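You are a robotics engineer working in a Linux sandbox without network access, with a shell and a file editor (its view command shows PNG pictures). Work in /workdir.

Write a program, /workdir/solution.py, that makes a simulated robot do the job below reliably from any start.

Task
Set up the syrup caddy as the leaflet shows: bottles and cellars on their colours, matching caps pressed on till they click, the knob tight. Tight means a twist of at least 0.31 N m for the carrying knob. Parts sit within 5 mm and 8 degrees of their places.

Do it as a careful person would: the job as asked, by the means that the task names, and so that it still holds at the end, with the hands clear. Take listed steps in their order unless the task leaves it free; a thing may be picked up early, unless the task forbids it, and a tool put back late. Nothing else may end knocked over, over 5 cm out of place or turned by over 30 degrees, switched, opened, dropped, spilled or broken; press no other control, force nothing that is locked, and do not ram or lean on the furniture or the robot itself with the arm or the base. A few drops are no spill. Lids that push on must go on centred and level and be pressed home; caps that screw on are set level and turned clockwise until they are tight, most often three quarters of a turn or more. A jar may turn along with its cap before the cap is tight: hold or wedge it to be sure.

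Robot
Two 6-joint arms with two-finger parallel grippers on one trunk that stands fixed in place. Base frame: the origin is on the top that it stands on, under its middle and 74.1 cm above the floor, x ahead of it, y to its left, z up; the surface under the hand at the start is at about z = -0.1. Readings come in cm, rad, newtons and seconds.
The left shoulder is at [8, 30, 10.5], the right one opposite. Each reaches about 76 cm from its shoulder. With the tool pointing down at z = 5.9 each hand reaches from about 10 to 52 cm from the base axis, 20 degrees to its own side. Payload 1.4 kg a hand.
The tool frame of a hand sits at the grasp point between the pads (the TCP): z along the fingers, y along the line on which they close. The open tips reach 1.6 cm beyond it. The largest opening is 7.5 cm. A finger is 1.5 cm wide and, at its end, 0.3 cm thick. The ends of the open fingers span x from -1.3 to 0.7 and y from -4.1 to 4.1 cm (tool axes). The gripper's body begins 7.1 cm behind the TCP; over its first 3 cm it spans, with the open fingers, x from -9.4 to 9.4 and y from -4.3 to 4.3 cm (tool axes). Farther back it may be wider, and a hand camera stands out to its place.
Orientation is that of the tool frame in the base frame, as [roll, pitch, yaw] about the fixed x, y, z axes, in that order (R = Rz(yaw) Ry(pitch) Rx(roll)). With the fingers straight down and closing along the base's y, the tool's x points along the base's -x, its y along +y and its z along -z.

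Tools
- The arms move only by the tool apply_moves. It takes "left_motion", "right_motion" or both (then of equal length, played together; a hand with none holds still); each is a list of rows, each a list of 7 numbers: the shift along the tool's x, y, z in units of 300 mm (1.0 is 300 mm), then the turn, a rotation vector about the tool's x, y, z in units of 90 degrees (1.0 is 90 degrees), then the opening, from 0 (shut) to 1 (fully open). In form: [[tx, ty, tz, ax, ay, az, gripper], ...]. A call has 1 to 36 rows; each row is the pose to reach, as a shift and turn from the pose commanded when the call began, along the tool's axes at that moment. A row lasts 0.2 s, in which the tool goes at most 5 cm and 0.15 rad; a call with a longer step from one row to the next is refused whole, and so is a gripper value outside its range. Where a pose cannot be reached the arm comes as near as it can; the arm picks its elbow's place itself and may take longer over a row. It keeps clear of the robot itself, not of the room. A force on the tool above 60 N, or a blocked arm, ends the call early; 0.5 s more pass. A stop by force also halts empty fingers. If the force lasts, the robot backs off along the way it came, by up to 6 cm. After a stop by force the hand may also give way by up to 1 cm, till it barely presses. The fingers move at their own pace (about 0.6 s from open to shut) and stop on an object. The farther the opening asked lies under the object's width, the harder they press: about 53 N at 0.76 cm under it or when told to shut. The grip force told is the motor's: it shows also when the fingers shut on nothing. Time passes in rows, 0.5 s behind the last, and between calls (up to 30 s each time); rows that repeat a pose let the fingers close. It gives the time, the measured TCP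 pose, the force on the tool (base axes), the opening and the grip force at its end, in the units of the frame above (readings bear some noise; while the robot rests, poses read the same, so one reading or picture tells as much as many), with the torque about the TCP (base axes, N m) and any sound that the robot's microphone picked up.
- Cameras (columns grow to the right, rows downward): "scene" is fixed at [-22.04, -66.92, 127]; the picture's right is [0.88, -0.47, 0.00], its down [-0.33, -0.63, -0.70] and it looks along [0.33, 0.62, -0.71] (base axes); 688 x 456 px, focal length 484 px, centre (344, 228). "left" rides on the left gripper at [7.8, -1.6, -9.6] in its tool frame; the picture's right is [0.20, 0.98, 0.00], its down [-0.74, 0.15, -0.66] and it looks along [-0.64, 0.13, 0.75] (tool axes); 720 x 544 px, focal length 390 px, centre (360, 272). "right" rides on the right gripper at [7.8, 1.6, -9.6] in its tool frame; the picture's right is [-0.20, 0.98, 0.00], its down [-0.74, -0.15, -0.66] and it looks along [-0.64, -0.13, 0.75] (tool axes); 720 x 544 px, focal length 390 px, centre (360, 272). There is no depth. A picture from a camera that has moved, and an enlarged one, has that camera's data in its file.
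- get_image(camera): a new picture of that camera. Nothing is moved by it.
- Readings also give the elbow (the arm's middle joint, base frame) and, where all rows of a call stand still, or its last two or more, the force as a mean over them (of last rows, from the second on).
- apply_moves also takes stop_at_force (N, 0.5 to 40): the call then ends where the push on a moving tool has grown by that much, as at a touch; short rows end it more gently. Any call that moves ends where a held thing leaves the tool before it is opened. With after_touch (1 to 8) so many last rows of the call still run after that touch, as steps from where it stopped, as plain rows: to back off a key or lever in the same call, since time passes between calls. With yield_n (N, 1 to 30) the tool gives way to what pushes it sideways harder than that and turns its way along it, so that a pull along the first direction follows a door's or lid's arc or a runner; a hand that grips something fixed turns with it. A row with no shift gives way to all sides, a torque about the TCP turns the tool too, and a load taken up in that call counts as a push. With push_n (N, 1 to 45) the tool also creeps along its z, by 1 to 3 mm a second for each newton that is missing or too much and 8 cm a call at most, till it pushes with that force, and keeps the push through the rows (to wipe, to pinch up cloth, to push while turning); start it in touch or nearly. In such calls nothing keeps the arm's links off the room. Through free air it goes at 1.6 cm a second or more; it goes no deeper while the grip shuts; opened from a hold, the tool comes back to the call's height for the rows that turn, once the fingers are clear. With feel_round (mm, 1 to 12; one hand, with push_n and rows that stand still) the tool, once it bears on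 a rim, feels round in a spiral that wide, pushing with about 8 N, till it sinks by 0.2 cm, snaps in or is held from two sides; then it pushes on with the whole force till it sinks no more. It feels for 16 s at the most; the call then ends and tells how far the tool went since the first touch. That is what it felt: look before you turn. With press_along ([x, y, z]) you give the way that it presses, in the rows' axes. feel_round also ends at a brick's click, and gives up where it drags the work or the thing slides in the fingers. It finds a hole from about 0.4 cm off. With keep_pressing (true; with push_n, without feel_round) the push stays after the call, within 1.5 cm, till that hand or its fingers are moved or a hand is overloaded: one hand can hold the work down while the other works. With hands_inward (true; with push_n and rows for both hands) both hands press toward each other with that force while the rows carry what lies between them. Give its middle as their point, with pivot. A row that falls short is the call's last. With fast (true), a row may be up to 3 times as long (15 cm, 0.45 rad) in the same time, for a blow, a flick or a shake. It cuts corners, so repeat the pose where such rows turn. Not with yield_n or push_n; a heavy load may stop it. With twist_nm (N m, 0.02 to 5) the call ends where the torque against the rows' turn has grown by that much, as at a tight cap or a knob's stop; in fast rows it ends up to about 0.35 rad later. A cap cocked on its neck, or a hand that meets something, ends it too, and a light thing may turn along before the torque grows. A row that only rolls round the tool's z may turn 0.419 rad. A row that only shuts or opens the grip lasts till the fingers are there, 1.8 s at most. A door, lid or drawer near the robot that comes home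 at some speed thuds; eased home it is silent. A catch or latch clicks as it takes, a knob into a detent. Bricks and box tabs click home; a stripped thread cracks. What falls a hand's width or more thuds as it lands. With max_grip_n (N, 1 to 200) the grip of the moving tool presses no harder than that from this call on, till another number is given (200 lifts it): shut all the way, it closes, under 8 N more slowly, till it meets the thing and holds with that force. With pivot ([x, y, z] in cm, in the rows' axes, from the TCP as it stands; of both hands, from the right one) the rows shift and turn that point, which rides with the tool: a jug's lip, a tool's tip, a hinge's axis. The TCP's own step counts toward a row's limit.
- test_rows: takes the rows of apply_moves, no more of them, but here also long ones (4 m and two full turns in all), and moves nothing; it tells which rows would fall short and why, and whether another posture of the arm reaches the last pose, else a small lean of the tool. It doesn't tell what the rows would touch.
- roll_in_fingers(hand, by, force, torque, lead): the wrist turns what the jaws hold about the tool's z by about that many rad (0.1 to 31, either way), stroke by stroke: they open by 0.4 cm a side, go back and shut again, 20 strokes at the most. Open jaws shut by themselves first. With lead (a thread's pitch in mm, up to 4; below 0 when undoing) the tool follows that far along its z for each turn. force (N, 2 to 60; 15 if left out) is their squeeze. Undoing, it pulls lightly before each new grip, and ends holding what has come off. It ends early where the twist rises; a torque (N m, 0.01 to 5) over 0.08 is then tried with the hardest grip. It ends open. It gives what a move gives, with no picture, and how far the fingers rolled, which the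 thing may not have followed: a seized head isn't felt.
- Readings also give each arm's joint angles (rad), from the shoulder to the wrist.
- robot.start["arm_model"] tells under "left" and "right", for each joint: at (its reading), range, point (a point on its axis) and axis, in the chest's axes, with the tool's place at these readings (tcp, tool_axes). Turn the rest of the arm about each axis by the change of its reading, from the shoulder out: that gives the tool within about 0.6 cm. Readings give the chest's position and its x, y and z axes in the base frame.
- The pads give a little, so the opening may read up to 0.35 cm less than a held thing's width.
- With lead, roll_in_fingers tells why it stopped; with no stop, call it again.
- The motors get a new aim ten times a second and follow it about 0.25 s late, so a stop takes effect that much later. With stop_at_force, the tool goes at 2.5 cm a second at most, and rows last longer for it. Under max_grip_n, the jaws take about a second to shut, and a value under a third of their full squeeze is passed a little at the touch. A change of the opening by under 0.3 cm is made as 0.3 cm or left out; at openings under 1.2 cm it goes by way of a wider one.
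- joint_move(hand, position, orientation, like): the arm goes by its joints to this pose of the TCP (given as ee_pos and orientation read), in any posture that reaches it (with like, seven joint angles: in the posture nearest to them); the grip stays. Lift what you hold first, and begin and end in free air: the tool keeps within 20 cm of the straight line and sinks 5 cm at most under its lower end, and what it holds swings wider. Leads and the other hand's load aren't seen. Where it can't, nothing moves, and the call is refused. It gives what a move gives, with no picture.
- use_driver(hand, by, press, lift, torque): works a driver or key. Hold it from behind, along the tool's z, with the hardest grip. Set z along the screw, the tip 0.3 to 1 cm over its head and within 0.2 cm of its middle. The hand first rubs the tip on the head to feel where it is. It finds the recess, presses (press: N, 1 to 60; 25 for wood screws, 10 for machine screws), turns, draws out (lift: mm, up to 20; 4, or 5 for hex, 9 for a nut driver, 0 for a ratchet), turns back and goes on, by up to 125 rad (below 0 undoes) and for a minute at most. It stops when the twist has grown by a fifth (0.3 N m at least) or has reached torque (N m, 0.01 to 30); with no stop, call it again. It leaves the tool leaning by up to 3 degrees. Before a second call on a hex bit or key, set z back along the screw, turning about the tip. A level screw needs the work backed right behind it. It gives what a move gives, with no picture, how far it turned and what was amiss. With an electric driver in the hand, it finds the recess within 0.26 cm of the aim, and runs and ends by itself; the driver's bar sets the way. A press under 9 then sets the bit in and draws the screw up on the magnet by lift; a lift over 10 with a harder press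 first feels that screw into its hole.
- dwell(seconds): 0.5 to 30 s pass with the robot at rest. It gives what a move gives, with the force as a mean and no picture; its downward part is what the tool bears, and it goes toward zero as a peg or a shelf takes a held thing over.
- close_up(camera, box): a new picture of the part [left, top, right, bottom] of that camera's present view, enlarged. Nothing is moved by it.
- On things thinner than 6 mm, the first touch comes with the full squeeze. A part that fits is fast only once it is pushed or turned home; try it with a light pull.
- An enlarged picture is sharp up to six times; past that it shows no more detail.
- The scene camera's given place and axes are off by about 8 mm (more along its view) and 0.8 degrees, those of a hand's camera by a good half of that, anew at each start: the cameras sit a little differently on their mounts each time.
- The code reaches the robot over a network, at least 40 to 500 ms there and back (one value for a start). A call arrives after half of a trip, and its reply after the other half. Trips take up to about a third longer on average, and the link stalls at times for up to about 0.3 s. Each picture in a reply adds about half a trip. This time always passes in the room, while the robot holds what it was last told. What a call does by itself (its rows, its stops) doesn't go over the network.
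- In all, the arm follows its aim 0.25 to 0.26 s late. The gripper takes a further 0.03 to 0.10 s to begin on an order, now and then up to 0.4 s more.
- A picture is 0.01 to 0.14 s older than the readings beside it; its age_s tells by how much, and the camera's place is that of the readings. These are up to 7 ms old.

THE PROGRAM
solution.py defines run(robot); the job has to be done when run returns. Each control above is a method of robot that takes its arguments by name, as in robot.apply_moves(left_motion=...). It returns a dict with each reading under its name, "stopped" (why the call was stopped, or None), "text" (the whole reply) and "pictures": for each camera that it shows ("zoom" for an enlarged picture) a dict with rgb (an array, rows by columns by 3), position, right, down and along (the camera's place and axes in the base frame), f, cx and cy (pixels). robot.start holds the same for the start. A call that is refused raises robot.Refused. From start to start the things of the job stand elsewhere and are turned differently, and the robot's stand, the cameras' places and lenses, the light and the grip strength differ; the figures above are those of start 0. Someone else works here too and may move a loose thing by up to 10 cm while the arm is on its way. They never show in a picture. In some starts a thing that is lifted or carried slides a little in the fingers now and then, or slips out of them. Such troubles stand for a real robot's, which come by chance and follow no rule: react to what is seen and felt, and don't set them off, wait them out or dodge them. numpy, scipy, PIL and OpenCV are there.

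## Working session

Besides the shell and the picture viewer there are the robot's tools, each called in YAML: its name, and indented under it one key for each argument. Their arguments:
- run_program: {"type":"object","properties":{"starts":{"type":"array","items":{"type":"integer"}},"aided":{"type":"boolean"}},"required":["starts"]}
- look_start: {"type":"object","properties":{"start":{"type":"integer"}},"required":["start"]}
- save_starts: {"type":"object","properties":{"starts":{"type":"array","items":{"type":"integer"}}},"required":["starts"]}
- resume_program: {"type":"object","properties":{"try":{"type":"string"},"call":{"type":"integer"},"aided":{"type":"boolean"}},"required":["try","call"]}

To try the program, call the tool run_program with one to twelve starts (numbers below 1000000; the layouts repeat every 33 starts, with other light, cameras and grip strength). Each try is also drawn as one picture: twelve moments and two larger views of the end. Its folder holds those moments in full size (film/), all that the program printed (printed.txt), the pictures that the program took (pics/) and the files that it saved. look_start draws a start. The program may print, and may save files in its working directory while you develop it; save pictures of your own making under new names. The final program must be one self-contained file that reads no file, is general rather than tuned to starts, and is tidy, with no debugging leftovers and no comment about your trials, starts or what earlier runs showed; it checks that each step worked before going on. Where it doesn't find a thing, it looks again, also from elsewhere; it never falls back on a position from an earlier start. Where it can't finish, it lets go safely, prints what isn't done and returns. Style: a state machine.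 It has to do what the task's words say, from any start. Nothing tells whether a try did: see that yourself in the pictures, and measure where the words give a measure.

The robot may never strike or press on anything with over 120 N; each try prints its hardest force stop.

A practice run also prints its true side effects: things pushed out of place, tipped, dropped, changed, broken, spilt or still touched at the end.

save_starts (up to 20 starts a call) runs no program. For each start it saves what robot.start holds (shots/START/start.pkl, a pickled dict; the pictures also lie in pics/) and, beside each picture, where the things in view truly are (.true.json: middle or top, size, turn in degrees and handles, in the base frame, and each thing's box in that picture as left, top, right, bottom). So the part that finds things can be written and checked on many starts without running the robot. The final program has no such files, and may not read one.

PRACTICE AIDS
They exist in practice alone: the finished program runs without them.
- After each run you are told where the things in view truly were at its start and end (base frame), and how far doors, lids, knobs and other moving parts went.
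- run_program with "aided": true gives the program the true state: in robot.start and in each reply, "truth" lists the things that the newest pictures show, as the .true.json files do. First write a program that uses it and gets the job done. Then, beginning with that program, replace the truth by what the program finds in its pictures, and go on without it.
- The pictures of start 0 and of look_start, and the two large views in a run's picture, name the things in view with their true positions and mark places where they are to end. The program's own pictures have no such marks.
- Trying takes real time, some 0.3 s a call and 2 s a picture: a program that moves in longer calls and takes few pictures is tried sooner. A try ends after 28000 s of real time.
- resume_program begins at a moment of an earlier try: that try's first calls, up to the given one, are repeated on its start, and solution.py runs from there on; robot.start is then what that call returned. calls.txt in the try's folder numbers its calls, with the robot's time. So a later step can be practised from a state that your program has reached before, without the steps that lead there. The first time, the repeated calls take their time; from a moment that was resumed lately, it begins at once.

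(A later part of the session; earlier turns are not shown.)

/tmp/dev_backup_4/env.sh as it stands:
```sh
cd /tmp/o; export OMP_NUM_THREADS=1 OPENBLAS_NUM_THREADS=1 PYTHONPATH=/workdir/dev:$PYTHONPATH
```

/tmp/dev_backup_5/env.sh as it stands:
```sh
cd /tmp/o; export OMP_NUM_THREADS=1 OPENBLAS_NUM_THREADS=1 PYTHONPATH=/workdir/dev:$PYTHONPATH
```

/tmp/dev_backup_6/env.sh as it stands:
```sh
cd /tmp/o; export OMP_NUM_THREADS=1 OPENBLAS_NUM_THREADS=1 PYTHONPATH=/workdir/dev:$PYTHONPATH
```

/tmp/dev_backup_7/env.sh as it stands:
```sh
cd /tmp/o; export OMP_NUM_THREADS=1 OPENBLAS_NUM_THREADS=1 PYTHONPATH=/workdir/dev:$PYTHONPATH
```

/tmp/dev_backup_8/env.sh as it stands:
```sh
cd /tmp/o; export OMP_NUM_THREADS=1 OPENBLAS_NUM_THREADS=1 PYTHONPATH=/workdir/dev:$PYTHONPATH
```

```bash
cd /workdir/dev; cat p0_geom.py; cat devtools.py; cat build.py; cat mock.py; cat ed.py; cat judge.py; cat tr.sh
```

```text
import collections
import functools
import itertools

import cv2
import numpy as np
from scipy import ndimage
from scipy.spatial import ConvexHull
from scipy.spatial.transform import Rotation

# Lengths are in cm, angles in rad; poses are 4 x 4 matrices.
DEG = np.pi / 180
UP = np.array([0.0, 0.0, 1.0])
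HANDS = ("left", "right")
JOINT_LEVERS = np.array([35, 35, 35, 25, 25, 25])    # about how far the hand goes per rad of each joint


# ---------------------------------------------------------------- geometry

def unit(v):
    v = np.asarray(v, float)
    return v / np.maximum(np.linalg.norm(v, axis=-1, keepdims=True), 1e-12)


def wrap(angle, period=2 * np.pi):
    return (angle + period / 2) % period - period / 2


def shift(x=0.0, y=0.0, z=0.0):
    """A pure translation; the arguments may be arrays."""
    xyz = np.stack(np.broadcast_arrays(x, y, z), -1)
    T = np.broadcast_to(np.eye(4), xyz.shape[:-1] + (4, 4)).copy()
    T[..., :3, 3] = xyz
    return T


def turn(axis, angle):
    """A pure rotation about the x (0), y (1) or z (2) axis; the angle may be an array."""
    c, s = np.cos(angle), np.sin(angle)
    T = np.broadcast_to(np.eye(4), np.shape(c) + (4, 4)).copy()
    i, j = (axis + 1) % 3, (axis + 2) % 3
    T[..., i, i], T[..., j, j], T[..., i, j], T[..., j, i] = c, c, -s, s
    return T


def from_vector(v):
    """The poses with translation v[:3] and rotation vector v[3:]."""
    v = np.array(v, float)
    T = shift(v[..., 0], v[..., 1], v[..., 2])
    T[..., :3, :3] = Rotation.from_rotvec(v[..., 3:6]).as_matrix()
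    return T


def to_vector(T):
    return np.concatenate([T[..., :3, 3], Rotation.from_matrix(T[..., :3, :3]).as_rotvec()], -1)


def small_vector(T):
    """A quicker to_vector for poses that turn only a little."""
    return np.concatenate([T[..., :3, 3], (T[..., (2, 0, 1), (1, 2, 0)] - T[..., (1, 2, 0), (2, 0, 1)]) / 2], -1)


def inverse(T):
    out = np.array(T)
    out[..., :3, :3] = np.swapaxes(T[..., :3, :3], -1, -2)
    out[..., :3, 3] = -np.einsum("...ij,...j->...i", out[..., :3, :3], T[..., :3, 3])
    return out


def apply(T, points):
    points = np.asarray(points, float)
    if points.ndim == 1:
        return T[..., :3, :3] @ points + T[..., :3, 3]
    return points @ np.swapaxes(T[..., :3, :3], -1, -2) + T[..., None, :3, 3]


def adjoint(T):
    """Carries a small motion (shift, turn) from the frame T into its parent frame."""
    (x, y, z), out = T[:3, 3], np.zeros((6, 6))
    out[:3, :3] = out[3:, 3:] = T[:3, :3]
    out[:3, 3:] = np.array([[0, -z, y], [z, 0, -x], [-y, x, 0]]) @ T[:3, :3]
    return out


def spread(shifts, turns_in_degrees):
    """The covariance of a pose that is uncertain by so much along and about its axes."""
    return np.diag(np.r_[np.broadcast_to(shifts, 3), np.broadcast_to(turns_in_degrees, 3) * DEG] ** 2)


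def level_spread(T, shifts, turns_in_degrees):
    """The same for a pose that is uncertain by so much along and about the table's axes."""
    carry = adjoint(inverse(T) @ shift(*T[:3, 3]))
    return carry @ spread(shifts, turns_in_degrees) @ carry.T


def lean_of(T):
    return np.arccos(np.clip(T[2, 2], -1, 1))


def yaw_of(T):
    return np.arctan2(T[1, 0], T[0, 0])


def upright(T, z):
    """The pose stood upright at this height."""
    return shift(T[0, 3], T[1, 3], z) @ turn(2, yaw_of(T))


def from_stretch(points, a, b):
    """The distances of points from the stretch between a and b."""
    along = np.subtract(b, a)
    share = np.clip(((points - a) * along).sum(-1) / np.maximum((along * along).sum(-1), 1e-9), 0, 1)
    return np.linalg.norm(points - a - share[..., None] * along, axis=-1)


def hand_turn(yaw, tilt):
    """Fingers down, swung forward by tilt towards the heading yaw; they close level."""
    return turn(2, yaw) @ turn(1, np.pi - np.asarray(tilt))


def read_pose(reply, hand):
    T = shift(*reply[hand + "_ee_pos"])
    T[:3, :3] = Rotation.from_euler("xyz", reply[hand + "_orientation"]).as_matrix()
    return T


# -------------------------------------------------------------- kinematics

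def joint_distance(a, b):
    return np.linalg.norm((a - b) * JOINT_LEVERS, axis=-1)


class Chain:
    """One arm: base yaw, shoulder, elbow, wrist pitch, wrist yaw and roll."""

    def __init__(self, start, hand):
        model = start["arm_model"][hand]
        at, point = np.array(model["at"]), np.array(model["point"]) + start["chest position"]
        axes = np.array(model["tool_axes"])
        tcp = np.array(model["tcp"]) + start["chest position"]
        self.foot = np.r_[point[0, :2], 0.0]
        self.shoulder = np.array([np.linalg.norm(point[1, :2] - point[0, :2]), 0.0, point[1, 2]])
        self.upper = np.linalg.norm(point[3] - point[1])
        self.fore = np.linalg.norm(point[4] - point[3])
        self.bend = np.arccos(unit(point[3] - point[1]) @ unit(point[4] - point[3])) - at[3]
        self.wrist = (point[5] - point[4]) @ axes[2]
        self.tool = np.array([(tcp - point[6]) @ axes[0], 0.0, (tcp - point[5]) @ axes[2]])
        span = np.array(model["range"])
        self.high = np.array([2.4, span[1, 1], span[3, 1], span[4, 1], np.ptp(span[5]) / 2, span[6, 1]])
        self.low = np.array([-2.4, span[1, 0], 0.2 - self.bend, span[4, 0], -self.high[4], span[6, 0]])

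    def frames(self, q):
        """The frames at the shoulder, elbow, wrist pitch, wrist centre and tool."""
        q = np.moveaxis(np.asarray(q, float), -1, 0)
        shoulder = shift(*self.foot) @ turn(2, q[0]) @ shift(*self.shoulder) @ turn(1, q[1])
        elbow = shoulder @ shift(z=self.upper) @ turn(1, q[2] + self.bend)
        pitch = elbow @ shift(z=self.fore) @ turn(1, q[3] - self.bend)
        centre = pitch @ shift(z=self.wrist) @ turn(0, q[4])
        return shoulder, elbow, pitch, centre, centre @ turn(2, q[5]) @ shift(*self.tool)

    def forward(self, q):
        return self.frames(q)[-1]

    def solve(self, T):
        """The joints for tool poses; out of reach gives an elbow angle below its limit."""
        centre = apply(T, -self.tool) - self.foot
        yaw = np.arctan2(centre[..., 1], centre[..., 0])
        R = (turn(2, -yaw) @ T)[..., :3, :3]
        pitch = np.arctan2(R[..., 0, 2], R[..., 2, 2]) % (2 * np.pi)
        side = -np.arcsin(np.clip(R[..., 1, 2], -1, 1))
        roll = np.arctan2(R[..., 1, 0], R[..., 1, 1])
        x = np.hypot(centre[..., 0], centre[..., 1]) - self.shoulder[0] - self.wrist * np.sin(pitch)
        z = centre[..., 2] - self.shoulder[2] - self.wrist * np.cos(pitch)
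        cosine = (x * x + z * z - self.upper ** 2 - self.fore ** 2) / (2 * self.upper * self.fore)
        fold = np.arccos(np.clip(cosine, -1, 1))
        lift = np.arctan2(x, z) - np.arctan2(self.fore * np.sin(fold), self.upper + self.fore * np.cos(fold))
        elbow = fold - self.bend - np.maximum(cosine - 1, 0)
        return np.stack([yaw, lift, elbow, pitch - lift - fold + self.bend, side, roll], -1)

    def within(self, q, margin):
        return np.clip(q, self.low + margin, self.high - margin)

    def room(self, q):
        """How far the joints are from their nearest limit."""
        return np.minimum(q - self.low, self.high - q).min(-1)
# development aids (not part of the final program)
import pickle, time as _time, builtins, io, base64, zlib, copy, sys, os
import numpy as np, cv2
np.set_printoptions(precision=2, suppress=True, linewidth=220)
_LOG=[]; _T0=_time.time(); _STATE={'t':0,'calls':0,'n':0,'truth':{},'file':None,'live':False}
def _fmt(a):
    if isinstance(a,(float,np.floating)): return '%.2f'%a
    return str(a)
def trace(*a):
    line='[%d|%.0f|%.0f] '%(_STATE['calls'],_STATE['t'],_time.process_time())+' '.join(map(_fmt,a))
    if _STATE['live']:
        with open('trace.txt','a') as f: f.write(line+'\n')
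    else: print(line)
def heard(arm):
    r=arm.reply; _STATE['t']=r['t']
    extra=[l for l in r['text'].split('\n') if l.strip() and not l.startswith(('left_','right_','chest','t:','stops so far','left joints allow','right joints allow'))]
    if extra: trace('   heard',extra)
def keep(arm,picture):
    _STATE['n']+=1
    d=dict(hand=arm.hand,aim=arm.aim,width=arm.width(),pic=dict(picture,rgb=cv2.imencode('.png',picture['rgb'])[1]),truth=copy.deepcopy(_STATE['truth']),
           load=arm.load and arm.load.name,load_pose=arm.load_pose,errors=arm.model.errors.copy(),mount=arm.model.mount)
    pickle.dump(d,open('shot_%03d.pkl'%_STATE['n'],'wb')); trace('shot',_STATE['n'],arm.hand)
NAMES={'caddy':'syrup caddy base','yellow bottle':'maple syrup bottle','red bottle':'cherry syrup bottle','blue bottle':'blueberry syrup bottle','green bottle':'apple syrup bottle',
 'white cellar':'small salt cellar','black cellar':'small pepper cellar','guide plate':'guide plate','short spacer':'short spacer','long spacer':'long spacer','sign':'hotcake sign','knob':'carrying knob',
 **{c+' cap':c+' pour cap' for c in('yellow','red','blue','green')}}
def true_of(name):
    t=_STATE['truth'].get(NAMES[name])
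    if not t: return None
    p=np.array(t['centre'][:2]+[t['foot_top_z'][0]],float)
    if name=='caddy':
        a=np.radians(t['yaw']); p[:2]-=0.8*np.array([-np.sin(a),np.cos(a)])
    return np.r_[p,t['yaw'],t['tilt']]
class Counting:
    def __init__(self,robot):
        self._r=robot; self.start=robot.start; self.Refused=robot.Refused; _STATE['live']=True; self._note(robot.start)
    def _note(self,r):
        for t in r.get('truth') or []:
            if 'size' in t: _STATE['truth'][t['name']]=t
    def __getattr__(self,name):
        if name.startswith('_'): raise AttributeError(name)
        def call(**kw):
            _STATE['calls']+=1; r=getattr(self._r,name)(**kw); self._note(r); return r
        return call
class _Pickler(pickle.Pickler):
    def persistent_id(self,o):
        if isinstance(o,Counting): return ('robot',)
        if isinstance(o,type) and _G.get(o.__name__) is o and o.__module__==_G['Job'].__module__: return ('class',o.__name__)
        if type(o).__name__=='View': return ('view',o.f,tuple(o.centre))
        if type(o).__name__=='Step': return ('step',o.name)
        if type(o).__name__=='Shape': return ('shape',self.shapes[id(o)])
def checkpoint(job,label):
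    b=io.BytesIO(); p=_Pickler(b); p.shapes={id(t.shape):n for n,t in job.scene.things.items()}
    for arm in job.arms: arm.reply={k:v for k,v in arm.reply.items() if k!='pictures'}
    if label=='next_step':
        for s in job.scene.calibration.shots: s.view=None
    p.dump((job,label,dict(_STATE))); open('ckpt_%04d.pkl'%_STATE['calls'],'wb').write(b.getvalue()); trace('=====',label,job.step and job.step.name)
    if label in('survey','report'):
        import resource; trace('memory',resource.getrusage(0).ru_maxrss/1024)
def restore(data,robot,g):
    class R: start=None
    shapes={t.name:t.shape for t in g['make_things']()}
    class U(pickle.Unpickler):
        def persistent_load(self,i):
            if i[0]=='robot': return robot
            if i[0]=='class': return g[i[1]]
            if i[0]=='view': return g['View'](dict(rgb=np.zeros((544,720,3),np.uint8),f=i[1],cx=i[2][0]+.5,cy=i[2][1]+.5))
            if i[0]=='step': return next(s for s in g['STEPS'] if s.name==i[1])
            return shapes[i[1]]
    job,label,state=U(io.BytesIO(data)).load(); state.pop('live'); _STATE.update(state)
    for t in job.scene.things.values(): t.wobble=2.5 if t.name=='sign' else .5
    job.planner.__dict__.setdefault('barred',{a:[] for a in job.arms})
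    if not hasattr(job.planner,'yard'):
        import collections; job.planner.yard=None
        if not hasattr(job.planner,'stands'): job.planner.stands=collections.defaultdict(list); job.planner.trays={}
        if job.planner.footprints: job.planner.fence()
    return job,label
_G=globals()
for _n in('trace','heard','keep','true_of','checkpoint'): setattr(builtins,_n,globals()[_n])
"""build.py [final | dev [resume RUN CALL] [extra.py]]"""
import sys,glob,re,base64,zlib,os
os.chdir(os.path.dirname(os.path.abspath(__file__)))
args=sys.argv[1:]; final=args[:1]==['final']
out=[]
for f in sorted(glob.glob('p[0-9]_*.py')):
    lines=[l for l in open(f).read().split('\n') if not re.match(r'from p\d_\w+ import',l)]
    if final: lines=[l for l in lines if not l.rstrip().endswith('# DEV')]
    out.append('\n'.join(lines).strip('\n'))
src='\n\n\n'.join(out)+'\n'
if not final:
    src+='\n'+open('devtools.py').read()+'\nCKPT=None\n'
    if 'resume' in args:
        k=args.index('resume'); a,_,b=args[k+1].partition(':'); run=glob.glob('../runs/%03d_start%s'%(int(a),b or '*'))[0]
        src+='CKPT=%r\n'%base64.b64encode(zlib.compress(open('%s/ckpt_%04d.pkl'%(run,int(args[k+2])),'rb').read()))
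        print('try',os.path.basename(run),'call',args[k+2])
    src+='''
STOP=%r
def experiment(job,label): job.work(getattr(job,label))
def run(robot):
    robot=Counting(robot)
    if CKPT: job,label=restore(zlib.decompress(base64.b64decode(CKPT)),robot,globals())
    else:
        pickle.dump({k:v for k,v in robot.start.items()},open('start.pkl','wb')); job,label=Job(robot),'begin'
    try: experiment(job,label)
    except Exception:
        import traceback; trace(traceback.format_exc()); raise
'''%next((a[5:] for a in args if a.startswith('stop=')),'-')
    for a in args:
        if a.endswith('.py'): src+=open(a).read()
compile(src,'solution.py','exec')
open('../solution.py','w').write(src); print(len(src.split('\n')),'lines')
"""Offline helpers: a kinematic stand-in for the robot, and loading of saved shots."""
import devtools,builtins,pickle,glob,time
builtins.STOP='-'
from p7_job import *
import p7_job
from common import *
from devtools import NAMES
builtins.checkpoint=lambda job,label: None
class Mock:
    class Refused(Exception): pass
    def __init__(s,n):
        s.start=start(n); s.cmd={h:read_pose(s.start,h) for h in HANDS}; s.r={k:v for k,v in s.start.items() if k!='pictures'}; s.r['text']=''; s.rows=0; s.calls=0
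        s.mount={h:inverse(s.cmd[h])@camera_pose(s.start['pictures'][h]) for h in HANDS}; s.held={h:0 for h in HANDS}
    def reply(s):
        for h in HANDS:
            s.r[h+'_ee_pos']=s.cmd[h][:3,3].tolist(); s.r[h+'_orientation']=Rotation.from_matrix(s.cmd[h][:3,:3]).as_euler('xyz').tolist()
        s.calls+=1; s.r['t']=s.rows*.2+s.calls*.65; return dict(s.r)
    def apply_moves(s,**kw):
        for h in HANDS:
            if h+'_motion' in kw:
                R=np.array(kw[h+'_motion']); assert 1<=len(R)<=36; T=s.cmd[h]@from_vector(R[:,:6]*Arm.ROW_UNITS); A=np.concatenate([s.cmd[h][None],T]); D=to_vector(inverse(A[:-1])@A[1:])
                assert np.linalg.norm(D[:,:3],axis=1).max()<5 and np.linalg.norm(D[:,3:],axis=1).max()<.15,(np.linalg.norm(D[:,3:],axis=1).max())
                s.cmd[h]=T[-1]; s.rows+=len(R); s.r[h+'_gripper_width']=max(R[-1,6]*7.5,s.held[h])
        return s.reply()
    def joint_move(s,hand,position,orientation,like): 
        s.cmd[hand]=read_pose({hand+'_ee_pos':position,hand+'_orientation':orientation},hand); return s.reply()
    def get_image(s,camera):
        C=s.cmd[camera]@s.mount[camera]
        return {'pictures':{camera:dict(s.start['pictures'][camera],position=C[:3,3],right=C[:3,0],down=C[:3,1],along=C[:3,2])}}
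def oracle(job,n):
    devtools._STATE['truth']=truth(n)
    for name,t in job.scene.things.items():
        p=true_of(name)
        if p is not None: t.rests_at(shift(p[0],p[1],t.rest)@turn(2,p[3]*DEG),.1,1)
def rundir(run):
    a,_,b=str(run).partition(':'); return glob.glob('/workdir/runs/%03d_start%s'%(int(a),b or '*'))[0]
def load_job(run,call):
    return devtools.restore(open('%s/ckpt_%04d.pkl'%(rundir(run),call),'rb').read(),None,vars(p7_job))
def load_raw(run,n):
    d=pickle.load(open('%s/shot_%03d.pkl'%(rundir(run),n),'rb')); d['pic']['rgb']=cv2.imdecode(d['pic']['rgb'],1); return d
def load_shot(run,n,scene):
    d=load_raw(run,n); s=Shot(d['pic'],scene.calibration.models[d['hand']],d['aim'],d['width']); s.raw=d; devtools._STATE['truth']=d['truth']; return s
def draw(shot,items,scale=2,blockers=None):
    im=cv2.resize(shot.view.rgb[...,::-1].copy(),None,fx=scale,fy=scale,interpolation=cv2.INTER_CUBIC)
    for shape,pose,col,bl in items:
        rows=shot.view.outline(shape,pose,bl)
        for u in (shot.view.project(apply(pose,rows[:,:3]))+.5)*scale-.5: cv2.circle(im,tuple(np.round(u*16).astype(int)),18,col,-1,cv2.LINE_AA,4)
    return im
def draw_scene(shot,scene,scale=2,extra=()):
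    U=inverse(shot.camera()@shot.slip)
    return draw(shot,[(t.shape,U@t.pose,(255,0,255),scene.blockers(shot,[t],[(e[0],e[1],0) for e in extra])) for t in scene.resting()]+[(e[0],e[1],(0,255,255),[shot.own_hand()]) for e in extra],scale)
import os
def sub(p,*pairs):
    p=os.path.join('/workdir/dev',p); s=open(p).read()
    for a,b in zip(pairs[::2],pairs[1::2]):
        assert s.count(a)==1,(s.count(a),a)
        s=s.replace(a,b)
    open(p,'w').write(s)
def between(p,a,b,new):
    p=os.path.join('/workdir/dev',p); s=open(p).read(); i=s.index(a); j=s.index(b,i) if b else len(s)
    open(p,'w').write(s[:i]+new+s[j:])
"""judge.py RUN : final errors by the last known truth (aided runs)"""
from mock import *
import sys,os
for d in sorted(glob.glob('/workdir/runs/%03d_start*'%int(sys.argv[1])),key=lambda d:int(d.split('start')[-1])):
    n=d.split('start')[-1]; last=sorted(glob.glob(d+'/ckpt_*'))[-1]; job,_=load_job('%s:%s'%(sys.argv[1],n),int(last[-8:-4]))
    c=true_of('caddy'); C=shift(c[0],c[1],c[2]+1.2)@turn(2,c[3]*DEG); out=[]
    for st in STEPS:
        k=st.name.split(); at=np.r_[SPOTS[k[0]],CAP_SEAT*(k[1]=='cap')] if k[0] in SPOTS else st.seat[:3,3]
        p=true_of(st.name); e=apply(inverse(C),p[:3])-at
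        out.append((np.linalg.norm(e),p[4],st.name))
    print(n,'plate yaw',wrap(true_of('guide plate')[3]-c[3],180),' '.join('%s %.2f/%d'%(s,e,t) for e,t,s in sorted(out)[::-1] if e>.25 or t>2))
#!/bin/bash
# tr.sh RUN START [from-pattern] : filtered trace
f=$(ls /workdir/runs/$(printf %03d $1)_start$2/trace.txt)
sed -n "/${3:-.}/,\$p" $f | grep -v -e '\] shot' -e settle -e 'stroke True' -e '===== \(next\|release\|insert\|check\|line\|press\)' -e 'review \[\]' | sed 's/np.float64//g; s/array//g; s/  */ /g; s/\([0-9]\.[0-9][0-9]\)[0-9]*/\1/g' | cut -c1-${W:-200}
```

```bash
cd /workdir/dev; cat p3_calib.py; cat /tmp/o/b150.py; grep -n -i "out of reach" /workdir/runs/041_start*/trace.txt | cut -c1-520
```

```text
from p2_vision import *  # DEV


# ------------------------------------------------------------- calibration

class ArmModel:
    """Where an arm's tool and camera truly are for given motor readings; z = 0 is the table top."""

    # Joint offsets, camera mount, stand, sag per N m and play: what to expect, and how surely.
    USUAL = np.r_[np.zeros(14), 0.6, np.r_[0, -0.8, 0, 0.05, 0.11, 0.22, 1.1, -0.08, 0, 0, 0, -0.04, -0.03] * DEG]
    DOUBT = np.r_[np.r_[0.5, 0.5, 0.8, 3.0, 1.5, 3.0] * DEG, [0.6] * 3, [0.45 * DEG] * 3,
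                  0.15, 0.15, 0.6, [0.45 * DEG] * 3, np.r_[0.03, 0.05, 0.12, 0.35, [0.03] * 6] * DEG]

    def __init__(self, start, hand):
        self.chain = Chain(start, hand)
        self.mount = inverse(read_pose(start, hand)) @ camera_pose(start["pictures"][hand])
        self.home = self.chain.solve(read_pose(start, hand))
        self.errors = self.USUAL.copy()

    def load(self, q):
        """The torques (N m) that the arm's own weight puts on its joints."""
        frames = self.chain.frames(q)
        at = [frame[..., :3, 3] for frame in frames]
        centres = [(at[k] + at[k + 1]) / 2 for k in range(3)] + [at[3], apply(frames[4], (-3.6, 0, -9))]
        torque = np.zeros(np.shape(q))
        for k, axis in enumerate((1, 1, 1, 0)):
            for mass, centre in zip((1.5, 1.0, 0.47, 0.4, 0.6)[k:], centres[k:]):
                torque[..., k + 1] += (np.cross(centre - at[k], -0.0981 * mass * UP) * frames[k][..., :3, axis]).sum(-1)
        return torque

    def bend(self, q, lag, errors):
        """How far the joints truly are from their readings."""
        sag = np.zeros(errors.shape[:-1] + (6,))
        sag[..., 1:5] = errors[..., 18:22]
        return errors[..., :6] + sag * self.load(q) + errors[..., 22:28] * np.tanh(lag / 0.002)

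    def base(self, errors):
        """Carries the bent arm's frames into the table's; the tool's place reads about true where it starts."""
        read, bent = (self.chain.forward(self.home + off)[..., :3, 3] for off in (0, self.bend(self.home, 0.0, errors)))
        return shift(*read) @ from_vector(errors[..., 12:18]) @ shift(*-bent.T)

    def frames(self, q, lag=0.0):
        base = self.base(self.errors)
        return [base @ frame for frame in self.chain.frames(q + self.bend(q, lag, self.errors))]

    def tool(self, q, lag=0.0):
        return self.frames(q, lag)[-1]

    def eye(self):
        """The camera in the tool frame."""
        return self.mount @ from_vector(self.errors[6:12])

    def joints_for(self, T):
        """The readings at which the tool is truly at T."""
        true = self.chain.solve(inverse(self.base(self.errors)) @ T)
        return true - self.bend(true - self.errors[:6], 0.0, self.errors)

    def room(self, q):
        """How far both the readings and the true joints are from their limits."""
        true = self.chain.solve(shift(z=-self.errors[14]) @ self.tool(q))
        return np.minimum(self.chain.room(q), self.chain.room(true))

    def cameras(self, q, lag):
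        """The camera's poses at these readings, and how they move with each of the errors."""
        errors = self.errors + np.vstack([np.zeros(28), 1e-5 * np.eye(28)])
        q, lag = q[:, None], lag[:, None]
        poses = (self.base(errors) @ self.chain.forward(q + self.bend(q, lag, errors))
                 @ self.mount @ from_vector(errors[:, 6:12]))
        return poses[:, 0], small_vector(inverse(poses[:, :1]) @ poses[:, 1:]).swapaxes(1, 2) / 1e-5


class Landmark:
    """The place of a thing for as long as it rests."""

    def __init__(self, pose, covariance):
        self.pose, self.expected, self.covariance = pose, pose, covariance


class Shot:
    """A hand camera's picture, with the arm's readings and the landmarks found in it."""

    def __init__(self, picture, model, aim, opening):
        self.view, self.model, self.opening = View(picture), model, round(opening, 1)
        self.q = model.chain.solve(camera_pose(picture) @ inverse(model.mount))
        self.lag = aim - self.q
        self.sightings = {}
        self.slip = np.eye(4)   # how the camera stood off the calibration in this one picture

    def camera(self):
        return self.model.tool(self.q, self.lag) @ self.model.eye()

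    def own_hand(self):
        return hand_shape(self.opening), inverse(self.model.eye()), 0.2

    def correction(self):
        """Takes true poses near this view to those that the calibration will report there."""
        return self.camera() @ inverse(self.camera() @ self.slip)


class Calibration:
    """Adjusts both arms' errors and the landmarks to all that the hand cameras have seen."""

    VIEW_NOISE = spread(0.04, 0.08)
    SHAPE_NOISE = spread(0.015, 0.1)

    def __init__(self, start):
        self.models = {hand: ArmModel(start, hand) for hand in HANDS}
        self.shots = []
        self.adjust(robust=False)

    def soften(self, fit):
        """A fit's evidence, less the part that flaws of the shape could account for."""
        slope = fit.rows[:, :6]
        return np.linalg.solve(np.linalg.cholesky(np.eye(6) + slope @ self.SHAPE_NOISE @ slope.T), fit.rows)

    def add(self, shot, fits):
        """fits maps landmarks to their fits in the shot."""
        if fits and not shot.sightings:
            self.shots.append(shot)
        shot.sightings.update({mark: [inverse(fit.pose), self.soften(fit), 1.0] for mark, fit in fits.items()})
        for k in range(3 if fits else 0):
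            self.adjust(robust=k > 1)

    def doubt(self, shot, mark):
        """The covariance of a landmark's pose as this shot should show it."""
        cameras, motions = shot.model.cameras(shot.q[None], shot.lag[None])
        by_camera = -adjoint(inverse(mark.pose) @ cameras[0])
        slope = np.zeros((6, len(self.covariance)))
        slope[:, self.columns[shot.model]] = by_camera @ motions[0]
        rest = by_camera @ self.VIEW_NOISE @ by_camera.T
        if mark in self.columns:
            slope[:, self.columns[mark]] = np.eye(6)
        else:
            rest = rest + mark.covariance
        return slope @ self.covariance @ slope.T + rest

    def surprise(self, fit, pose, covariance):
        """How unlikely (chi squared) a fit is for a thing that was expected at the pose."""
        rows = self.soften(fit)
        off = rows[:, :6] @ to_vector(inverse(fit.pose) @ pose) + rows[:, 6]
        return off @ np.linalg.solve(np.eye(6) + rows[:, :6] @ covariance @ rows[:, :6].T, off)

    def adjust(self, robust):
        marks = list(dict.fromkeys(mark for shot in self.shots for mark in shot.sightings))
        self.columns = {model: np.arange(28) + 28 * k for k, model in enumerate(self.models.values())}
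        self.columns.update({mark: np.arange(6) + 56 + 6 * k for k, mark in enumerate(marks)})
        size = 56 + 6 * len(marks)
        normal, gradient, slips = np.zeros((size, size)), np.zeros(size), []
        for mark in marks:
            cols, sureness = self.columns[mark], np.linalg.inv(mark.covariance)
            normal[np.ix_(cols, cols)] = sureness
            gradient[cols] = sureness @ to_vector(inverse(mark.expected) @ mark.pose)
        for model in self.models.values():
            own, shots = self.columns[model], [shot for shot in self.shots if shot.model is model]
            normal[own, own] = model.DOUBT ** -2
            gradient[own] = (model.errors - model.USUAL) / model.DOUBT ** 2
            if not shots:
                continue
            cameras, motions = model.cameras(np.array([s.q for s in shots]), np.array([s.lag for s in shots]))
            for shot, camera, motion in zip(shots, cameras, motions):
                by_camera, by_marks, miss = self.linearise(camera, shot.sightings, robust)
                system = np.c_[by_camera @ motion, by_marks, miss]
                weighted = np.linalg.solve(np.eye(len(miss)) + by_camera @ self.VIEW_NOISE @ by_camera.T, system)
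                cols = np.concatenate([own] + [self.columns[mark] for mark in shot.sightings])
                normal[np.ix_(cols, cols)] += system[:, :-1].T @ weighted[:, :-1]
                gradient[cols] += system[:, :-1].T @ weighted[:, -1]
                slips.append((shot, cols, -self.VIEW_NOISE @ by_camera.T @ weighted))
        self.covariance = np.linalg.inv(normal)
        change = -self.covariance @ gradient
        for model in self.models.values():
            model.errors = model.errors + change[self.columns[model]]
        for mark in marks:
            mark.pose = mark.pose @ from_vector(change[self.columns[mark]])
        for shot, cols, slip in slips:
            shot.slip = from_vector(slip @ np.r_[change[cols], 1])

    def linearise(self, camera, sightings, robust):
        count = 6 * len(sightings)
        by_camera, by_marks, miss = np.zeros((count, 6)), np.zeros((count, count)), np.zeros(count)
        unturn = inverse(camera)
        for k, (mark, sighting) in enumerate(sightings.items()):
            unfit, rows, _ = sighting
            pose = unturn @ mark.pose
            off = rows[:, :6] @ small_vector(unfit @ pose) + rows[:, 6]
            slope = -rows[:, :6] @ adjoint(inverse(pose))
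            if robust:
                misfit = off @ np.linalg.solve(np.eye(6) + slope @ self.VIEW_NOISE @ slope.T, off)
                sighting[2] = (1 + misfit / 15) ** -0.5
            part = slice(6 * k, 6 * k + 6)
            by_camera[part], by_marks[part, part], miss[part] = (sighting[2] * x for x in (slope, rows[:, :6], off))
        return by_camera, by_marks, miss
from mock import *
job,label=load_job('41:140',456); a=job.arm; q=a.line(job.seated_tool(),4,0); print('140',q/DEG,(q[:,2]+a.chain.bend))
last=sorted(glob.glob(rundir('41:150')+'/ckpt_*'))[-1]; job,label=load_job('41:150',int(last[-8:-4])); a=job.arms[1]; P=job.planner
B=np.array(P.barred[a]); P.barred[a]=[]
print(a.chain.foot,a.chain.low/DEG,a.chain.high/DEG)
for q in B:
    F=a.chain.frames(q); print(q/DEG,'own',P.own_gaps(a,q[None]),'tool',F[4][:3,3]-a.chain.foot,'cam',apply(F[4],a.model.mount[:3,3])-a.chain.foot,'sh',F[0][:3,3]-a.chain.foot,'el',F[1][:3,3]-a.chain.foot,'pitch',F[2][:3,3]-a.chain.foot)
print('goal',a.line(job.spot@inverse(a.load_pose),3,0)/DEG)
/workdir/runs/041_start133/trace.txt:333:[318|636|70]    heard ["right hand out of reach, approached as far as the arm can: row 1 (row 1: the arm can't take that pose from this posture; short by 0.0 cm and 0.07 rad)"]
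/workdir/runs/041_start142/trace.txt:312:[292|594|58]    heard ["right hand out of reach, approached as far as the arm can: row 1 (row 1: the arm can't take that pose from this posture; short by 0.0 cm and 0.052 rad)"]
/workdir/runs/041_start142/trace.txt:319:[301|608|58]    heard ["right hand out of reach, approached as far as the arm can: row 1 (row 1: the arm can't take that pose from this posture; short by 0.0 cm and 0.07 rad)"]
/workdir/runs/041_start142/trace.txt:324:[308|621|58]    heard ["right hand out of reach, approached as far as the arm can: row 1 (row 1: the arm can't take that pose from this posture; short by 0.0 cm and 0.07 rad)"]
/workdir/runs/041_start142/trace.txt:329:[315|634|58]    heard ["right hand out of reach, approached as far as the arm can: row 1 (row 1: the arm can't take that pose from this posture; short by 0.0 cm and 0.052 rad)"]
/workdir/runs/041_start142/trace.txt:336:[324|648|59]    heard ["right hand out of reach, approached as far as the arm can: row 1 (row 1: the arm can't take that pose from this posture; short by 0.0 cm and 0.052 rad)"]
/workdir/runs/041_start142/trace.txt:345:[338|674|59]    heard ["right hand out of reach, approached as far as the arm can: row 1 (row 1: the arm can't take that pose from this posture; short by 0.0 cm and 0.07 rad)"]
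/workdir/runs/041_start142/trace.txt:869:[695|1310|146]    heard ['right hand out of reach, approached as far as the arm can: row 11 (row 11: joint 6 at its end (1 is at the shoulder); short by 0.8 cm and 0.122 rad)']
/workdir/runs/041_start147/trace.txt:330:[318|709|61]    heard ["right hand out of reach, approached as far as the arm can: row 1 (row 1: the arm can't take that pose from this posture; short by 0.0 cm and 0.087 rad)"]
/workdir/runs/041_start150/trace.txt:269:[179|431|104]    heard ["right hand out of reach, approached as far as the arm can: row 21 (row 21: the arm would meet the robot's body; short by 0.9 cm and 0.035 rad)"]
/workdir/runs/041_start150/trace.txt:291:[197|492|111]    heard ["right hand out of reach, approached as far as the arm can: row 20 (row 20: the arm would meet the robot's body; short by 1.0 cm and 0.052 rad)"]
/workdir/runs/041_start150/trace.txt:326:[221|582|124]    heard ["right hand out of reach, approached as far as the arm can: row 17 (row 17: the arm would meet the robot's body; short by 1.1 cm and 0.035 rad)"]
/workdir/runs/041_start150/trace.txt:361:[246|670|135]    heard ["right hand out of reach, approached as far as the arm can: row 16 (row 16: the arm would meet the robot's body; short by 1.0 cm and 0.035 rad)"]
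/workdir/runs/041_start150/trace.txt:365:[251|680|135]    heard ["right hand out of reach, approached as far as the arm can: row 12 (row 12: the arm would meet the robot's body; short by 0.7 cm and 0.017 rad)"]
/workdir/runs/041_start150/trace.txt:369:[256|691|136]    heard ["right hand out of reach, approached as far as the arm can: row 10 (row 10: the arm would meet the robot's body; short by 0.7 cm and 0.017 rad)"]
```

```bash
cd /workdir/dev; sed -n 296,380p /workdir/runs/041_start142/trace.txt | cut -c1-230; ls /workdir/runs/041_start142/ | grep ckpt | tr '\n' ' '; . ./env.sh; python /tmp/o/b150.py
```

```text
[252|516|58] stroke True 0.37 [-0.12  0.    0.4 ] 0.04 [-0.5 -0.7  0.3] 3.50
[256|525|58] stroke True 0.35 [ 0.03 -0.04  0.39] 0.09 [-2.  -4.2  0.1] 3.50
[260|534|58] stroke True 0.33 [-0.06  0.03  0.37] 0.05 [0.1 1.1 4.6] 3.50
[263|538|58] shot 55 right
[263|538|58] centre 121 0.82 [-0.08 -0.02] [ 0.22 -0.06] 0.00 [  25.67    3.69   -0.9  -171.      0.  ]
[266|544|58] stroke True 0.31 [-0.06  0.02  0.37] 0.02 [-1.5 -0.5  1.7] 3.46
[270|552|58] stroke True 0.29 [-0.1  -0.02  0.33] 0.05 [-0.1 -1.6  1.6] 3.46
[274|560|58] stroke True 0.27 [-0.03 -0.04  0.35] 0.07 [-0.6 -0.5  4.7] 3.46
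[277|565|58] shot 56 right
[277|565|58] centre 121 0.77 [-0.14 -0.  ] [0.06 0.01] -0.00 [  25.47    3.69   -0.9  -171.      0.  ]
[280|570|58] stroke True 0.25 [-0.06  0.01  0.31] 0.05 [-0.4  0.6  4.1] 3.46
[284|580|58] stroke True 0.22 [-0.01 -0.06  0.28] 0.03 [-0.5  2.   4.6] 3.43
[288|588|58] stroke True 0.20 [-0.21  0.03  0.24] -0.04 [0.2 0.6 4.7] 3.43
[289|589|58] stroke True 0.20 [-0.2   0.04  0.2 ] -0.01 [0.7 0.1 4.1] 3.43
[290|591|58] stroke True 0.20 [-0.24  0.01  0.23] 0.06 [-0.2  0.2  6.1] 3.43
[291|593|58] stroke True 0.20 [-0.2  -0.01  0.2 ] 0.00 [0.3 1.  7.2] 3.43
[292|594|58]    heard ["right hand out of reach, approached as far as the arm can: row 1 (row 1: the arm can't take that pose from this posture; short by 0.0 cm and 0.052 rad)"]
[294|597|58] shot 57 right
[294|597|58] centre 120 0.80 [-0.1   0.01] [0.15 0.08] 0.00 [  25.37    3.69   -0.9  -171.      0.  ]
[297|602|58] stroke True 0.18 [-0.14 -0.05  0.19] 0.05 [1.4 1.9 7.1] 3.43
[298|603|58] stroke True 0.18 [-0.12 -0.05  0.14] 0.08 [-1.9  0.4  1.9] 3.43
[299|605|58] stroke True 0.18 [-0.09 -0.09  0.14] 0.06 [-3.1 -1.2  2.8] 3.43
[300|607|58] stroke True 0.18 [-0.1  -0.1   0.13] 0.05 [-0.8  1.8  5.7] 3.43
[301|608|58]    heard ["right hand out of reach, approached as far as the arm can: row 1 (row 1: the arm can't take that pose from this posture; short by 0.0 cm and 0.07 rad)"]
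[304|614|58] stroke True 0.16 [-0.14 -0.09  0.19] 0.07 [-0.9  0.1  5. ] 3.50
[305|616|58] stroke True 0.16 [-0.14 -0.09  0.14] 0.07 [-0.8  0.9  1.9] 3.46
[306|618|58] stroke True 0.16 [-0.14 -0.1   0.13] 0.07 [-1.3  1.   3.3] 3.43
[307|620|58] stroke True 0.16 [-0.15 -0.13  0.09] 0.02 [-2.6  1.2  2.3] 3.40
[308|621|58]    heard ["right hand out of reach, approached as far as the arm can: row 1 (row 1: the arm can't take that pose from this posture; short by 0.0 cm and 0.07 rad)"]
[311|628|58] stroke True 0.14 [-0.19 -0.07  0.2 ] 0.05 [-3.1  0.7  2.7] 3.53
[312|630|58] stroke True 0.14 [-0.19 -0.11  0.15] 0.04 [-1.5 -0.5  4.5] 3.50
[313|631|58] stroke True 0.14 [-0.22 -0.14  0.08] 0.04 [-1.8 -1.2  2.5] 3.46
[314|633|58] stroke True 0.14 [-0.19 -0.14  0.01] 0.09 [-3.7 -0.1  3. ] 3.40
[315|634|58]    heard ["right hand out of reach, approached as far as the arm can: row 1 (row 1: the arm can't take that pose from this posture; short by 0.0 cm and 0.052 rad)"]
[317|638|59] shot 58 right
[317|638|59] centre 121 0.69 [-0.21  0.04] [0.21 0.15] -0.01 [  25.27    3.69   -0.9  -171.      0.  ]
[320|642|59] stroke True 0.12 [-0.05 -0.2   0.07] 0.08 [-2.1 -0.3  3.5] 3.60
[321|644|59] stroke True 0.12 [-0.04 -0.27  0.05] 0.07 [-3.9  1.   6.5] 3.56
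[322|645|59] stroke True 0.12 [-0.05 -0.29  0.08] 0.11 [-2.5  3.1  6.4] 3.50
[323|647|59] stroke True 0.12 [-0.05 -0.21 -0.13] 0.05 [-1.4  1.8  3.1] 3.40
[324|648|59]    heard ["right hand out of reach, approached as far as the arm can: row 1 (row 1: the arm can't take that pose from this posture; short by 0.0 cm and 0.052 rad)"]
[327|655|59] stroke True 0.10 [-0.03  0.08  0.15] 0.08 [-2.8  2.5  2.7] 3.63
[328|657|59] stroke True 0.10 [ 0.18 -0.2   0.29] 0.05 [-3.5  1.   4.9] 3.60
[329|658|59] stroke True 0.10 [ 0.19 -0.21  0.2 ] 0.04 [-2.4  1.3  2.6] 3.56
[330|660|59] stroke True 0.10 [ 0.15  0.06 -0.02] 0.05 [0.7 3.1 1.6] 3.46
[334|667|59] stroke True 0.08 [0.03 0.05 0.15] 0.08 [-3.8  1.4  1.8] 3.66
[335|669|59] stroke True 0.08 [0.13 0.26 0.05] 0.09 [-3.4  2.3  3.5] 3.60
[336|671|59] stroke True 0.08 [ 0.09  0.19 -0.07] 0.07 [-2.6  0.5  2.5] 3.53
[337|672|59] stroke True 0.08 [ 0.03  0.35 -0.23] 0.07 [-0.3  2.6  1.9] 3.46
[338|674|59]    heard ["right hand out of reach, approached as far as the arm can: row 1 (row 1: the arm can't take that pose from this posture; short by 0.0 cm and 0.07 rad)"]
[340|677|59] shot 59 right
[340|677|59] centre 113 0.74 [0.1  0.73] [0.56 0.98] 0.04 [  25.44    4.4    -0.9  -176.      0.  ]
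[342|680|59] TROUBLE screw the fingers did not get the knob [ 25.3   4.4  12.3 -34.    0. ]
[342|680|59] ===== recover knob
[344|682|59] ===== survey knob
[344|682|59] memory 323.40
[347|690|59] shot 60 left
[349|694|60] shot 61 left
[352|702|60] shot 62 left
[352|702|65] find caddy [(0.97, [25.3, 4.3])]
[352|702|65] assembly [25.3   4.33] -175.52 [  25.24    4.4    -0.9  -176.      0.  ]
[352|702|65] ===== next_step knob
[352|702|65] ===== pick knob
[352|702|66] grasp left rank 0 score -0.23 tilt 16 take -0.03 set -0.09 slide 0.0 False
[354|708|66] shot 63 left
[354|708|66] hover (125, 0.832) [ 0.01 -0.01 -0.02  0.   -0.    0.  ]
[354|708|66] review [] 493 0.89
[355|710|66]    settle [-0.17 -0.14 -0.16] [ 0.18 -0.31  0.02 -0.05 -0.09 -0.01]
[356|712|66]    settle [0.1  0.08 0.09] [-0.07 -0.27  0.15 -0.11 -0.27 -0.18]
[357|714|66] gripped 3.50 3.60 29.10 [-0.07  0.04  0.12]
[357|714|66] ===== screw knob
[359|717|66] stroke True 0.10 [-0.11  0.01  0.2 ] 0.03 [0.2 1.9 3. ] 3.50
[360|718|66] stroke True 0.10 [-0.08  0.05  0.21] 0.06 [ 1.3 -1.1  6.9] 3.50
[361|720|66] stroke True 0.10 [-0.12 -0.    0.18] 0.05 [ 1.3 -0.1  6.6] 3.50
[362|722|66] stroke True 0.10 [-0.09  0.01  0.19] 0.04 [1.2 1.5 5.7] 3.50
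[365|726|66] shot 64 left
[365|726|66] centre 120 0.78 [0.03 0.05] [0.04 0.03] -0.02 [  25.24    4.4    -0.9  -176.      0.  ]
[368|730|66] stroke True 0.08 [-0.03 -0.03  0.05] 0.02 [0.9 0.2 4.2] 3.50
[369|732|66] stroke True 0.08 [-0.1  -0.05  0.02] 0.07 [ 1.5 -0.2  4.4] 3.50
[370|733|66] stroke True 0.08 [-0.09 -0.03  0.03] 0.06 [0.1 0.7 7.4] 3.50
[371|735|66] stroke True 0.08 [-0.13 -0.03  0.02] 0.06 [-0.6  1.3  4.8] 3.50
[375|742|66] stroke True 0.06 [-0.06 -0.06  0.09] 0.04 [-0.1  1.8  3.1] 3.50
[376|744|66] stroke True 0.06 [0.03 0.05 0.07] 0.06 [0.5 1.  3.3] 3.50
[377|746|66] stroke True 0.06 [-0.14 -0.08  0.08] 0.02 [ 2.1 -0.3  5.6] 3.50
[378|747|66] stroke True 0.06 [-0.07 -0.03  0.08] 0.04 [-0.2  1.5  3.8] 3.50
ckpt_0000.pkl ckpt_0006.pkl ckpt_0030.pkl ckpt_0055.pkl ckpt_0062.pkl ckpt_0067.pkl ckpt_0072.pkl ckpt_0074.pkl ckpt_0075.pkl ckpt_0084.pkl ckpt_0089.pkl ckpt_0094.pkl ckpt_0096.pkl ckpt_0097.pkl ckpt_0106.pkl ckpt_0110.pkl ckpt_0113.pkl ckpt_0115.pkl ckpt_0116.pkl ckpt_0123.pkl ckpt_0128.pkl ckpt_0132.pkl ckpt_0134.pkl ckpt_0135.pkl ckpt_0144.pkl ckpt_0147.pkl ckpt_0152.pkl ckpt_0154.pkl ckpt_0155.pkl ckpt_0164.pkl ckpt_0169.pkl ckpt_0174.pkl ckpt_0342.pkl ckpt_0344.pkl ckpt_0352.pkl ckpt_0357.pkl ckpt_0407.pkl ckpt_0411.pkl ckpt_0420.pkl ckpt_0421.pkl ckpt_0427.pkl ckpt_0432.pkl ckpt_0435.pkl ckpt_0437.pkl ckpt_0438.pkl ckpt_0444.pkl ckpt_0449.pkl ckpt_0454.pkl ckpt_0456.pkl ckpt_0457.pkl ckpt_0464.pkl ckpt_0469.pkl ckpt_0474.pkl ckpt_0476.pkl ckpt_0477.pkl ckpt_0483.pkl ckpt_0488.pkl ckpt_0504.pkl ckpt_0506.pkl ckpt_0507.pkl ckpt_0515.pkl ckpt_0519.pkl ckpt_0532.pkl ckpt_0536.pkl ckpt_0538.pkl ckpt_0539.pkl ckpt_0543.pkl ckpt_0545.pkl ckpt_0552.pkl ckpt_0560.pkl ckpt_0564.pkl ckpt_0567.pkl ckpt_0573.pkl ckpt_0575.pkl ckpt_0576.pkl ckpt_0584.pkl ckpt_0589.pkl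 ckpt_0593.pkl ckpt_0598.pkl ckpt_0600.pkl ckpt_0601.pkl ckpt_0609.pkl ckpt_0613.pkl ckpt_0618.pkl ckpt_0623.pkl ckpt_0625.pkl ckpt_0626.pkl ckpt_0633.pkl ckpt_0635.pkl ckpt_0642.pkl ckpt_0644.pkl ckpt_0650.pkl ckpt_0652.pkl ckpt_0658.pkl ckpt_0660.pkl ckpt_0666.pkl ckpt_0668.pkl ckpt_0674.pkl ckpt_0676.pkl ckpt_0683.pkl ckpt_0685.pkl ckpt_0689.pkl ckpt_0691.pkl ckpt_0696.pkl ckpt_0699.pkl 140 [[-29.01  43.78  45.37  80.87   3.    10.22]
 [-29.02  43.07  48.46  78.48   2.99  10.21]
 [-29.03  42.53  51.24  76.24   2.99  10.19]
 [-29.05  42.13  53.77  74.11   2.99  10.18]
 [-29.06  41.83  56.1   72.08   2.99  10.17]
 [-29.07  41.64  58.25  70.12   2.98  10.16]] [0.55 0.61 0.65 0.7  0.74 0.78]
[  5.99 -30.     0.  ] [-137.51  -88.     25.21  -88.    -88.   -118.  ] [137.51 118.   175.    88.    88.   118.  ]
[-36.79 -66.47 160.23  25.     0.17   1.97] own [1.05] tool [ 17.35 -12.85   9.99] cam [ 8.72 -4.08  7.71] sh [ 1.6  -1.2  10.49] el [-17.78  13.3   21.03] pitch [ 2.11 -1.58 25.41]
[-37.75 -58.06 154.57  28.61  -6.49   5.9 ] own [0.91] tool [ 18.53 -11.4   10.32] cam [ 9.47 -2.79  9.64] sh [ 1.58 -1.22 10.49] el [-16.13  12.49  24.46] pitch [ 3.65 -2.83 27.64]
[-34.42 -58.1  153.45  29.52   2.43   6.37] own [0.87] tool [ 17.83 -12.48  10.79] cam [ 9.39 -3.28  9.89] sh [ 1.65 -1.13 10.49] el [-16.84  11.54  24.44] pitch [ 3.75 -2.57 28.12]
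[-32.49 -53.54 150.81  33.29   0.56   7.94] own [0.59] tool [ 18.17 -11.04  10.08] cam [ 9.33 -2.19 10.5 ] sh [ 1.69 -1.07 10.49] el [-16.22  10.33  26.18] pitch [ 4.92 -3.13 29.03]
[-32.8  -51.61 156.65  25.74   3.1   -6.06] own [0.67] tool [ 17.61 -12.97   7.34] cam [ 7.8  -5.2   7.48] sh [ 1.68 -1.08 10.49] el [-15.71  10.13  26.88] pitch [ 5.49 -3.54 26.32]
[-38.55 -56.69 148.91  33.12   1.34   1.75] own [0.39] tool [ 16.82 -13.73  12.54] cam [ 8.44 -4.48 11.64] sh [ 1.56 -1.25 10.49] el [-15.69  12.5   24.99] pitch [ 3.64 -2.9  30.03]
goal [[-35.87 -58.73 156.78  29.8    0.65   1.52]
 [-35.92 -58.98 158.51  28.32   0.62   1.48]
 [-35.97 -59.16 160.23  26.77   0.58   1.45]
 [-36.02 -59.27 161.95  25.16   0.54   1.42]
 [-36.07 -59.29 163.65  23.48   0.5    1.39]]
```

```bash
cd /workdir/runs; grep -n "can't take that pose" */trace.txt | cut -c1-60,110-260 | head -50; for f in $(grep -l "can't take that pose" */trace.txt | grep -v 041_); do echo == $f; grep -B2 -A1 "can't take that pose" $f | cut -c1-200 | head -12; done
```

```text
037_start100/trace.txt:325:[294|580|66]    heard ["right han row 1 (row 1: the arm can't take that pose from this posture; short by 0.0 cm and 0.07 rad)"]
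037_start100/trace.txt:332:[303|593|66]    heard ["right han row 1 (row 1: the arm can't take that pose from this posture; short by 0.0 cm and 0.07 rad)"]
037_start100/trace.txt:337:[310|606|66]    heard ["right han row 1 (row 1: the arm can't take that pose from this posture; short by 0.0 cm and 0.07 rad)"]
037_start100/trace.txt:342:[317|618|66]    heard ["right han row 1 (row 1: the arm can't take that pose from this posture; short by 0.0 cm and 0.07 rad)"]
037_start100/trace.txt:353:[333|643|66]    heard ["right han row 1 (row 1: the arm can't take that pose from this posture; short by 0.0 cm and 0.07 rad)"]
037_start117/trace.txt:480:[453|908|100]    heard ["right ha: row 18 (row 18: the arm can't take that pose from this posture; short by 0.6 cm and 0.0 rad)"]
041_start133/trace.txt:333:[318|636|70]    heard ["right han row 1 (row 1: the arm can't take that pose from this posture; short by 0.0 cm and 0.07 rad)"]
041_start142/trace.txt:312:[292|594|58]    heard ["right han row 1 (row 1: the arm can't take that pose from this posture; short by 0.0 cm and 0.052 rad)"]
041_start142/trace.txt:319:[301|608|58]    heard ["right han row 1 (row 1: the arm can't take that pose from this posture; short by 0.0 cm and 0.07 rad)"]
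041_start142/trace.txt:324:[308|621|58]    heard ["right han row 1 (row 1: the arm can't take that pose from this posture; short by 0.0 cm and 0.07 rad)"]
041_start142/trace.txt:329:[315|634|58]    heard ["right han row 1 (row 1: the arm can't take that pose from this posture; short by 0.0 cm and 0.052 rad)"]
041_start142/trace.txt:336:[324|648|59]    heard ["right han row 1 (row 1: the arm can't take that pose from this posture; short by 0.0 cm and 0.052 rad)"]
041_start142/trace.txt:345:[338|674|59]    heard ["right han row 1 (row 1: the arm can't take that pose from this posture; short by 0.0 cm and 0.07 rad)"]
041_start147/trace.txt:330:[318|709|61]    heard ["right han row 1 (row 1: the arm can't take that pose from this posture; short by 0.0 cm and 0.087 rad)"]
== 037_start100/trace.txt
[292|576|65] stroke True 0.22 [-0.01 -0.09  0.26] 0.04 [-0.2  0.3  5.1] 3.46
[293|578|65] stroke True 0.22 [ 0.02 -0.09  0.26] -0.02 [ 0.  -0.4  4. ] 3.46
[294|580|66]    heard ["right hand out of reach, approached as far as the arm can: row 1 (row 1: the arm can't take that pose from this posture; short by 0.0 cm and 0.07 rad)"]
[296|582|66] shot 59 right
--
[301|590|66] stroke True 0.20 [-0.37 -0.53 -1.33] 0.05 [-1.4  2.3  6.2] 3.41
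[302|591|66] stroke True 0.20 [-0.49 -0.45 -1.32] 0.08 [-1.   1.2  5.9] 3.41
[303|593|66]    heard ["right hand out of reach, approached as far as the arm can: row 1 (row 1: the arm can't take that pose from this posture; short by 0.0 cm and 0.07 rad)"]
[306|599|66] stroke True 0.18 [-0.07 -0.91 -1.19] 0.07 [-1.5  1.5  2.7] 3.39
--
[308|602|66] stroke True 0.18 [-0.47 -0.74 -1.2 ] 0.06 [-3.   0.3  2.7] 3.39
[309|604|66] stroke True 0.18 [-0.66 -0.6  -1.2 ] 0.07 [-2.7  1.1  4.5] 3.38
== 037_start117/trace.txt
[451|894|91] gripped 2.75 2.95 29.90 [-0.1  -0.02  0.24]
[452|895|91] ===== line_up red bottle
[453|908|100]    heard ["right hand out of reach, approached as far as the arm can: row 18 (row 18: the arm can't take that pose from this posture; short by 0.6 cm and 0.0 rad)"]
[454|910|100] TROUBLE line_up the right arm fell short [  22.4  -27.3   17.5 -102.    22. ]
```

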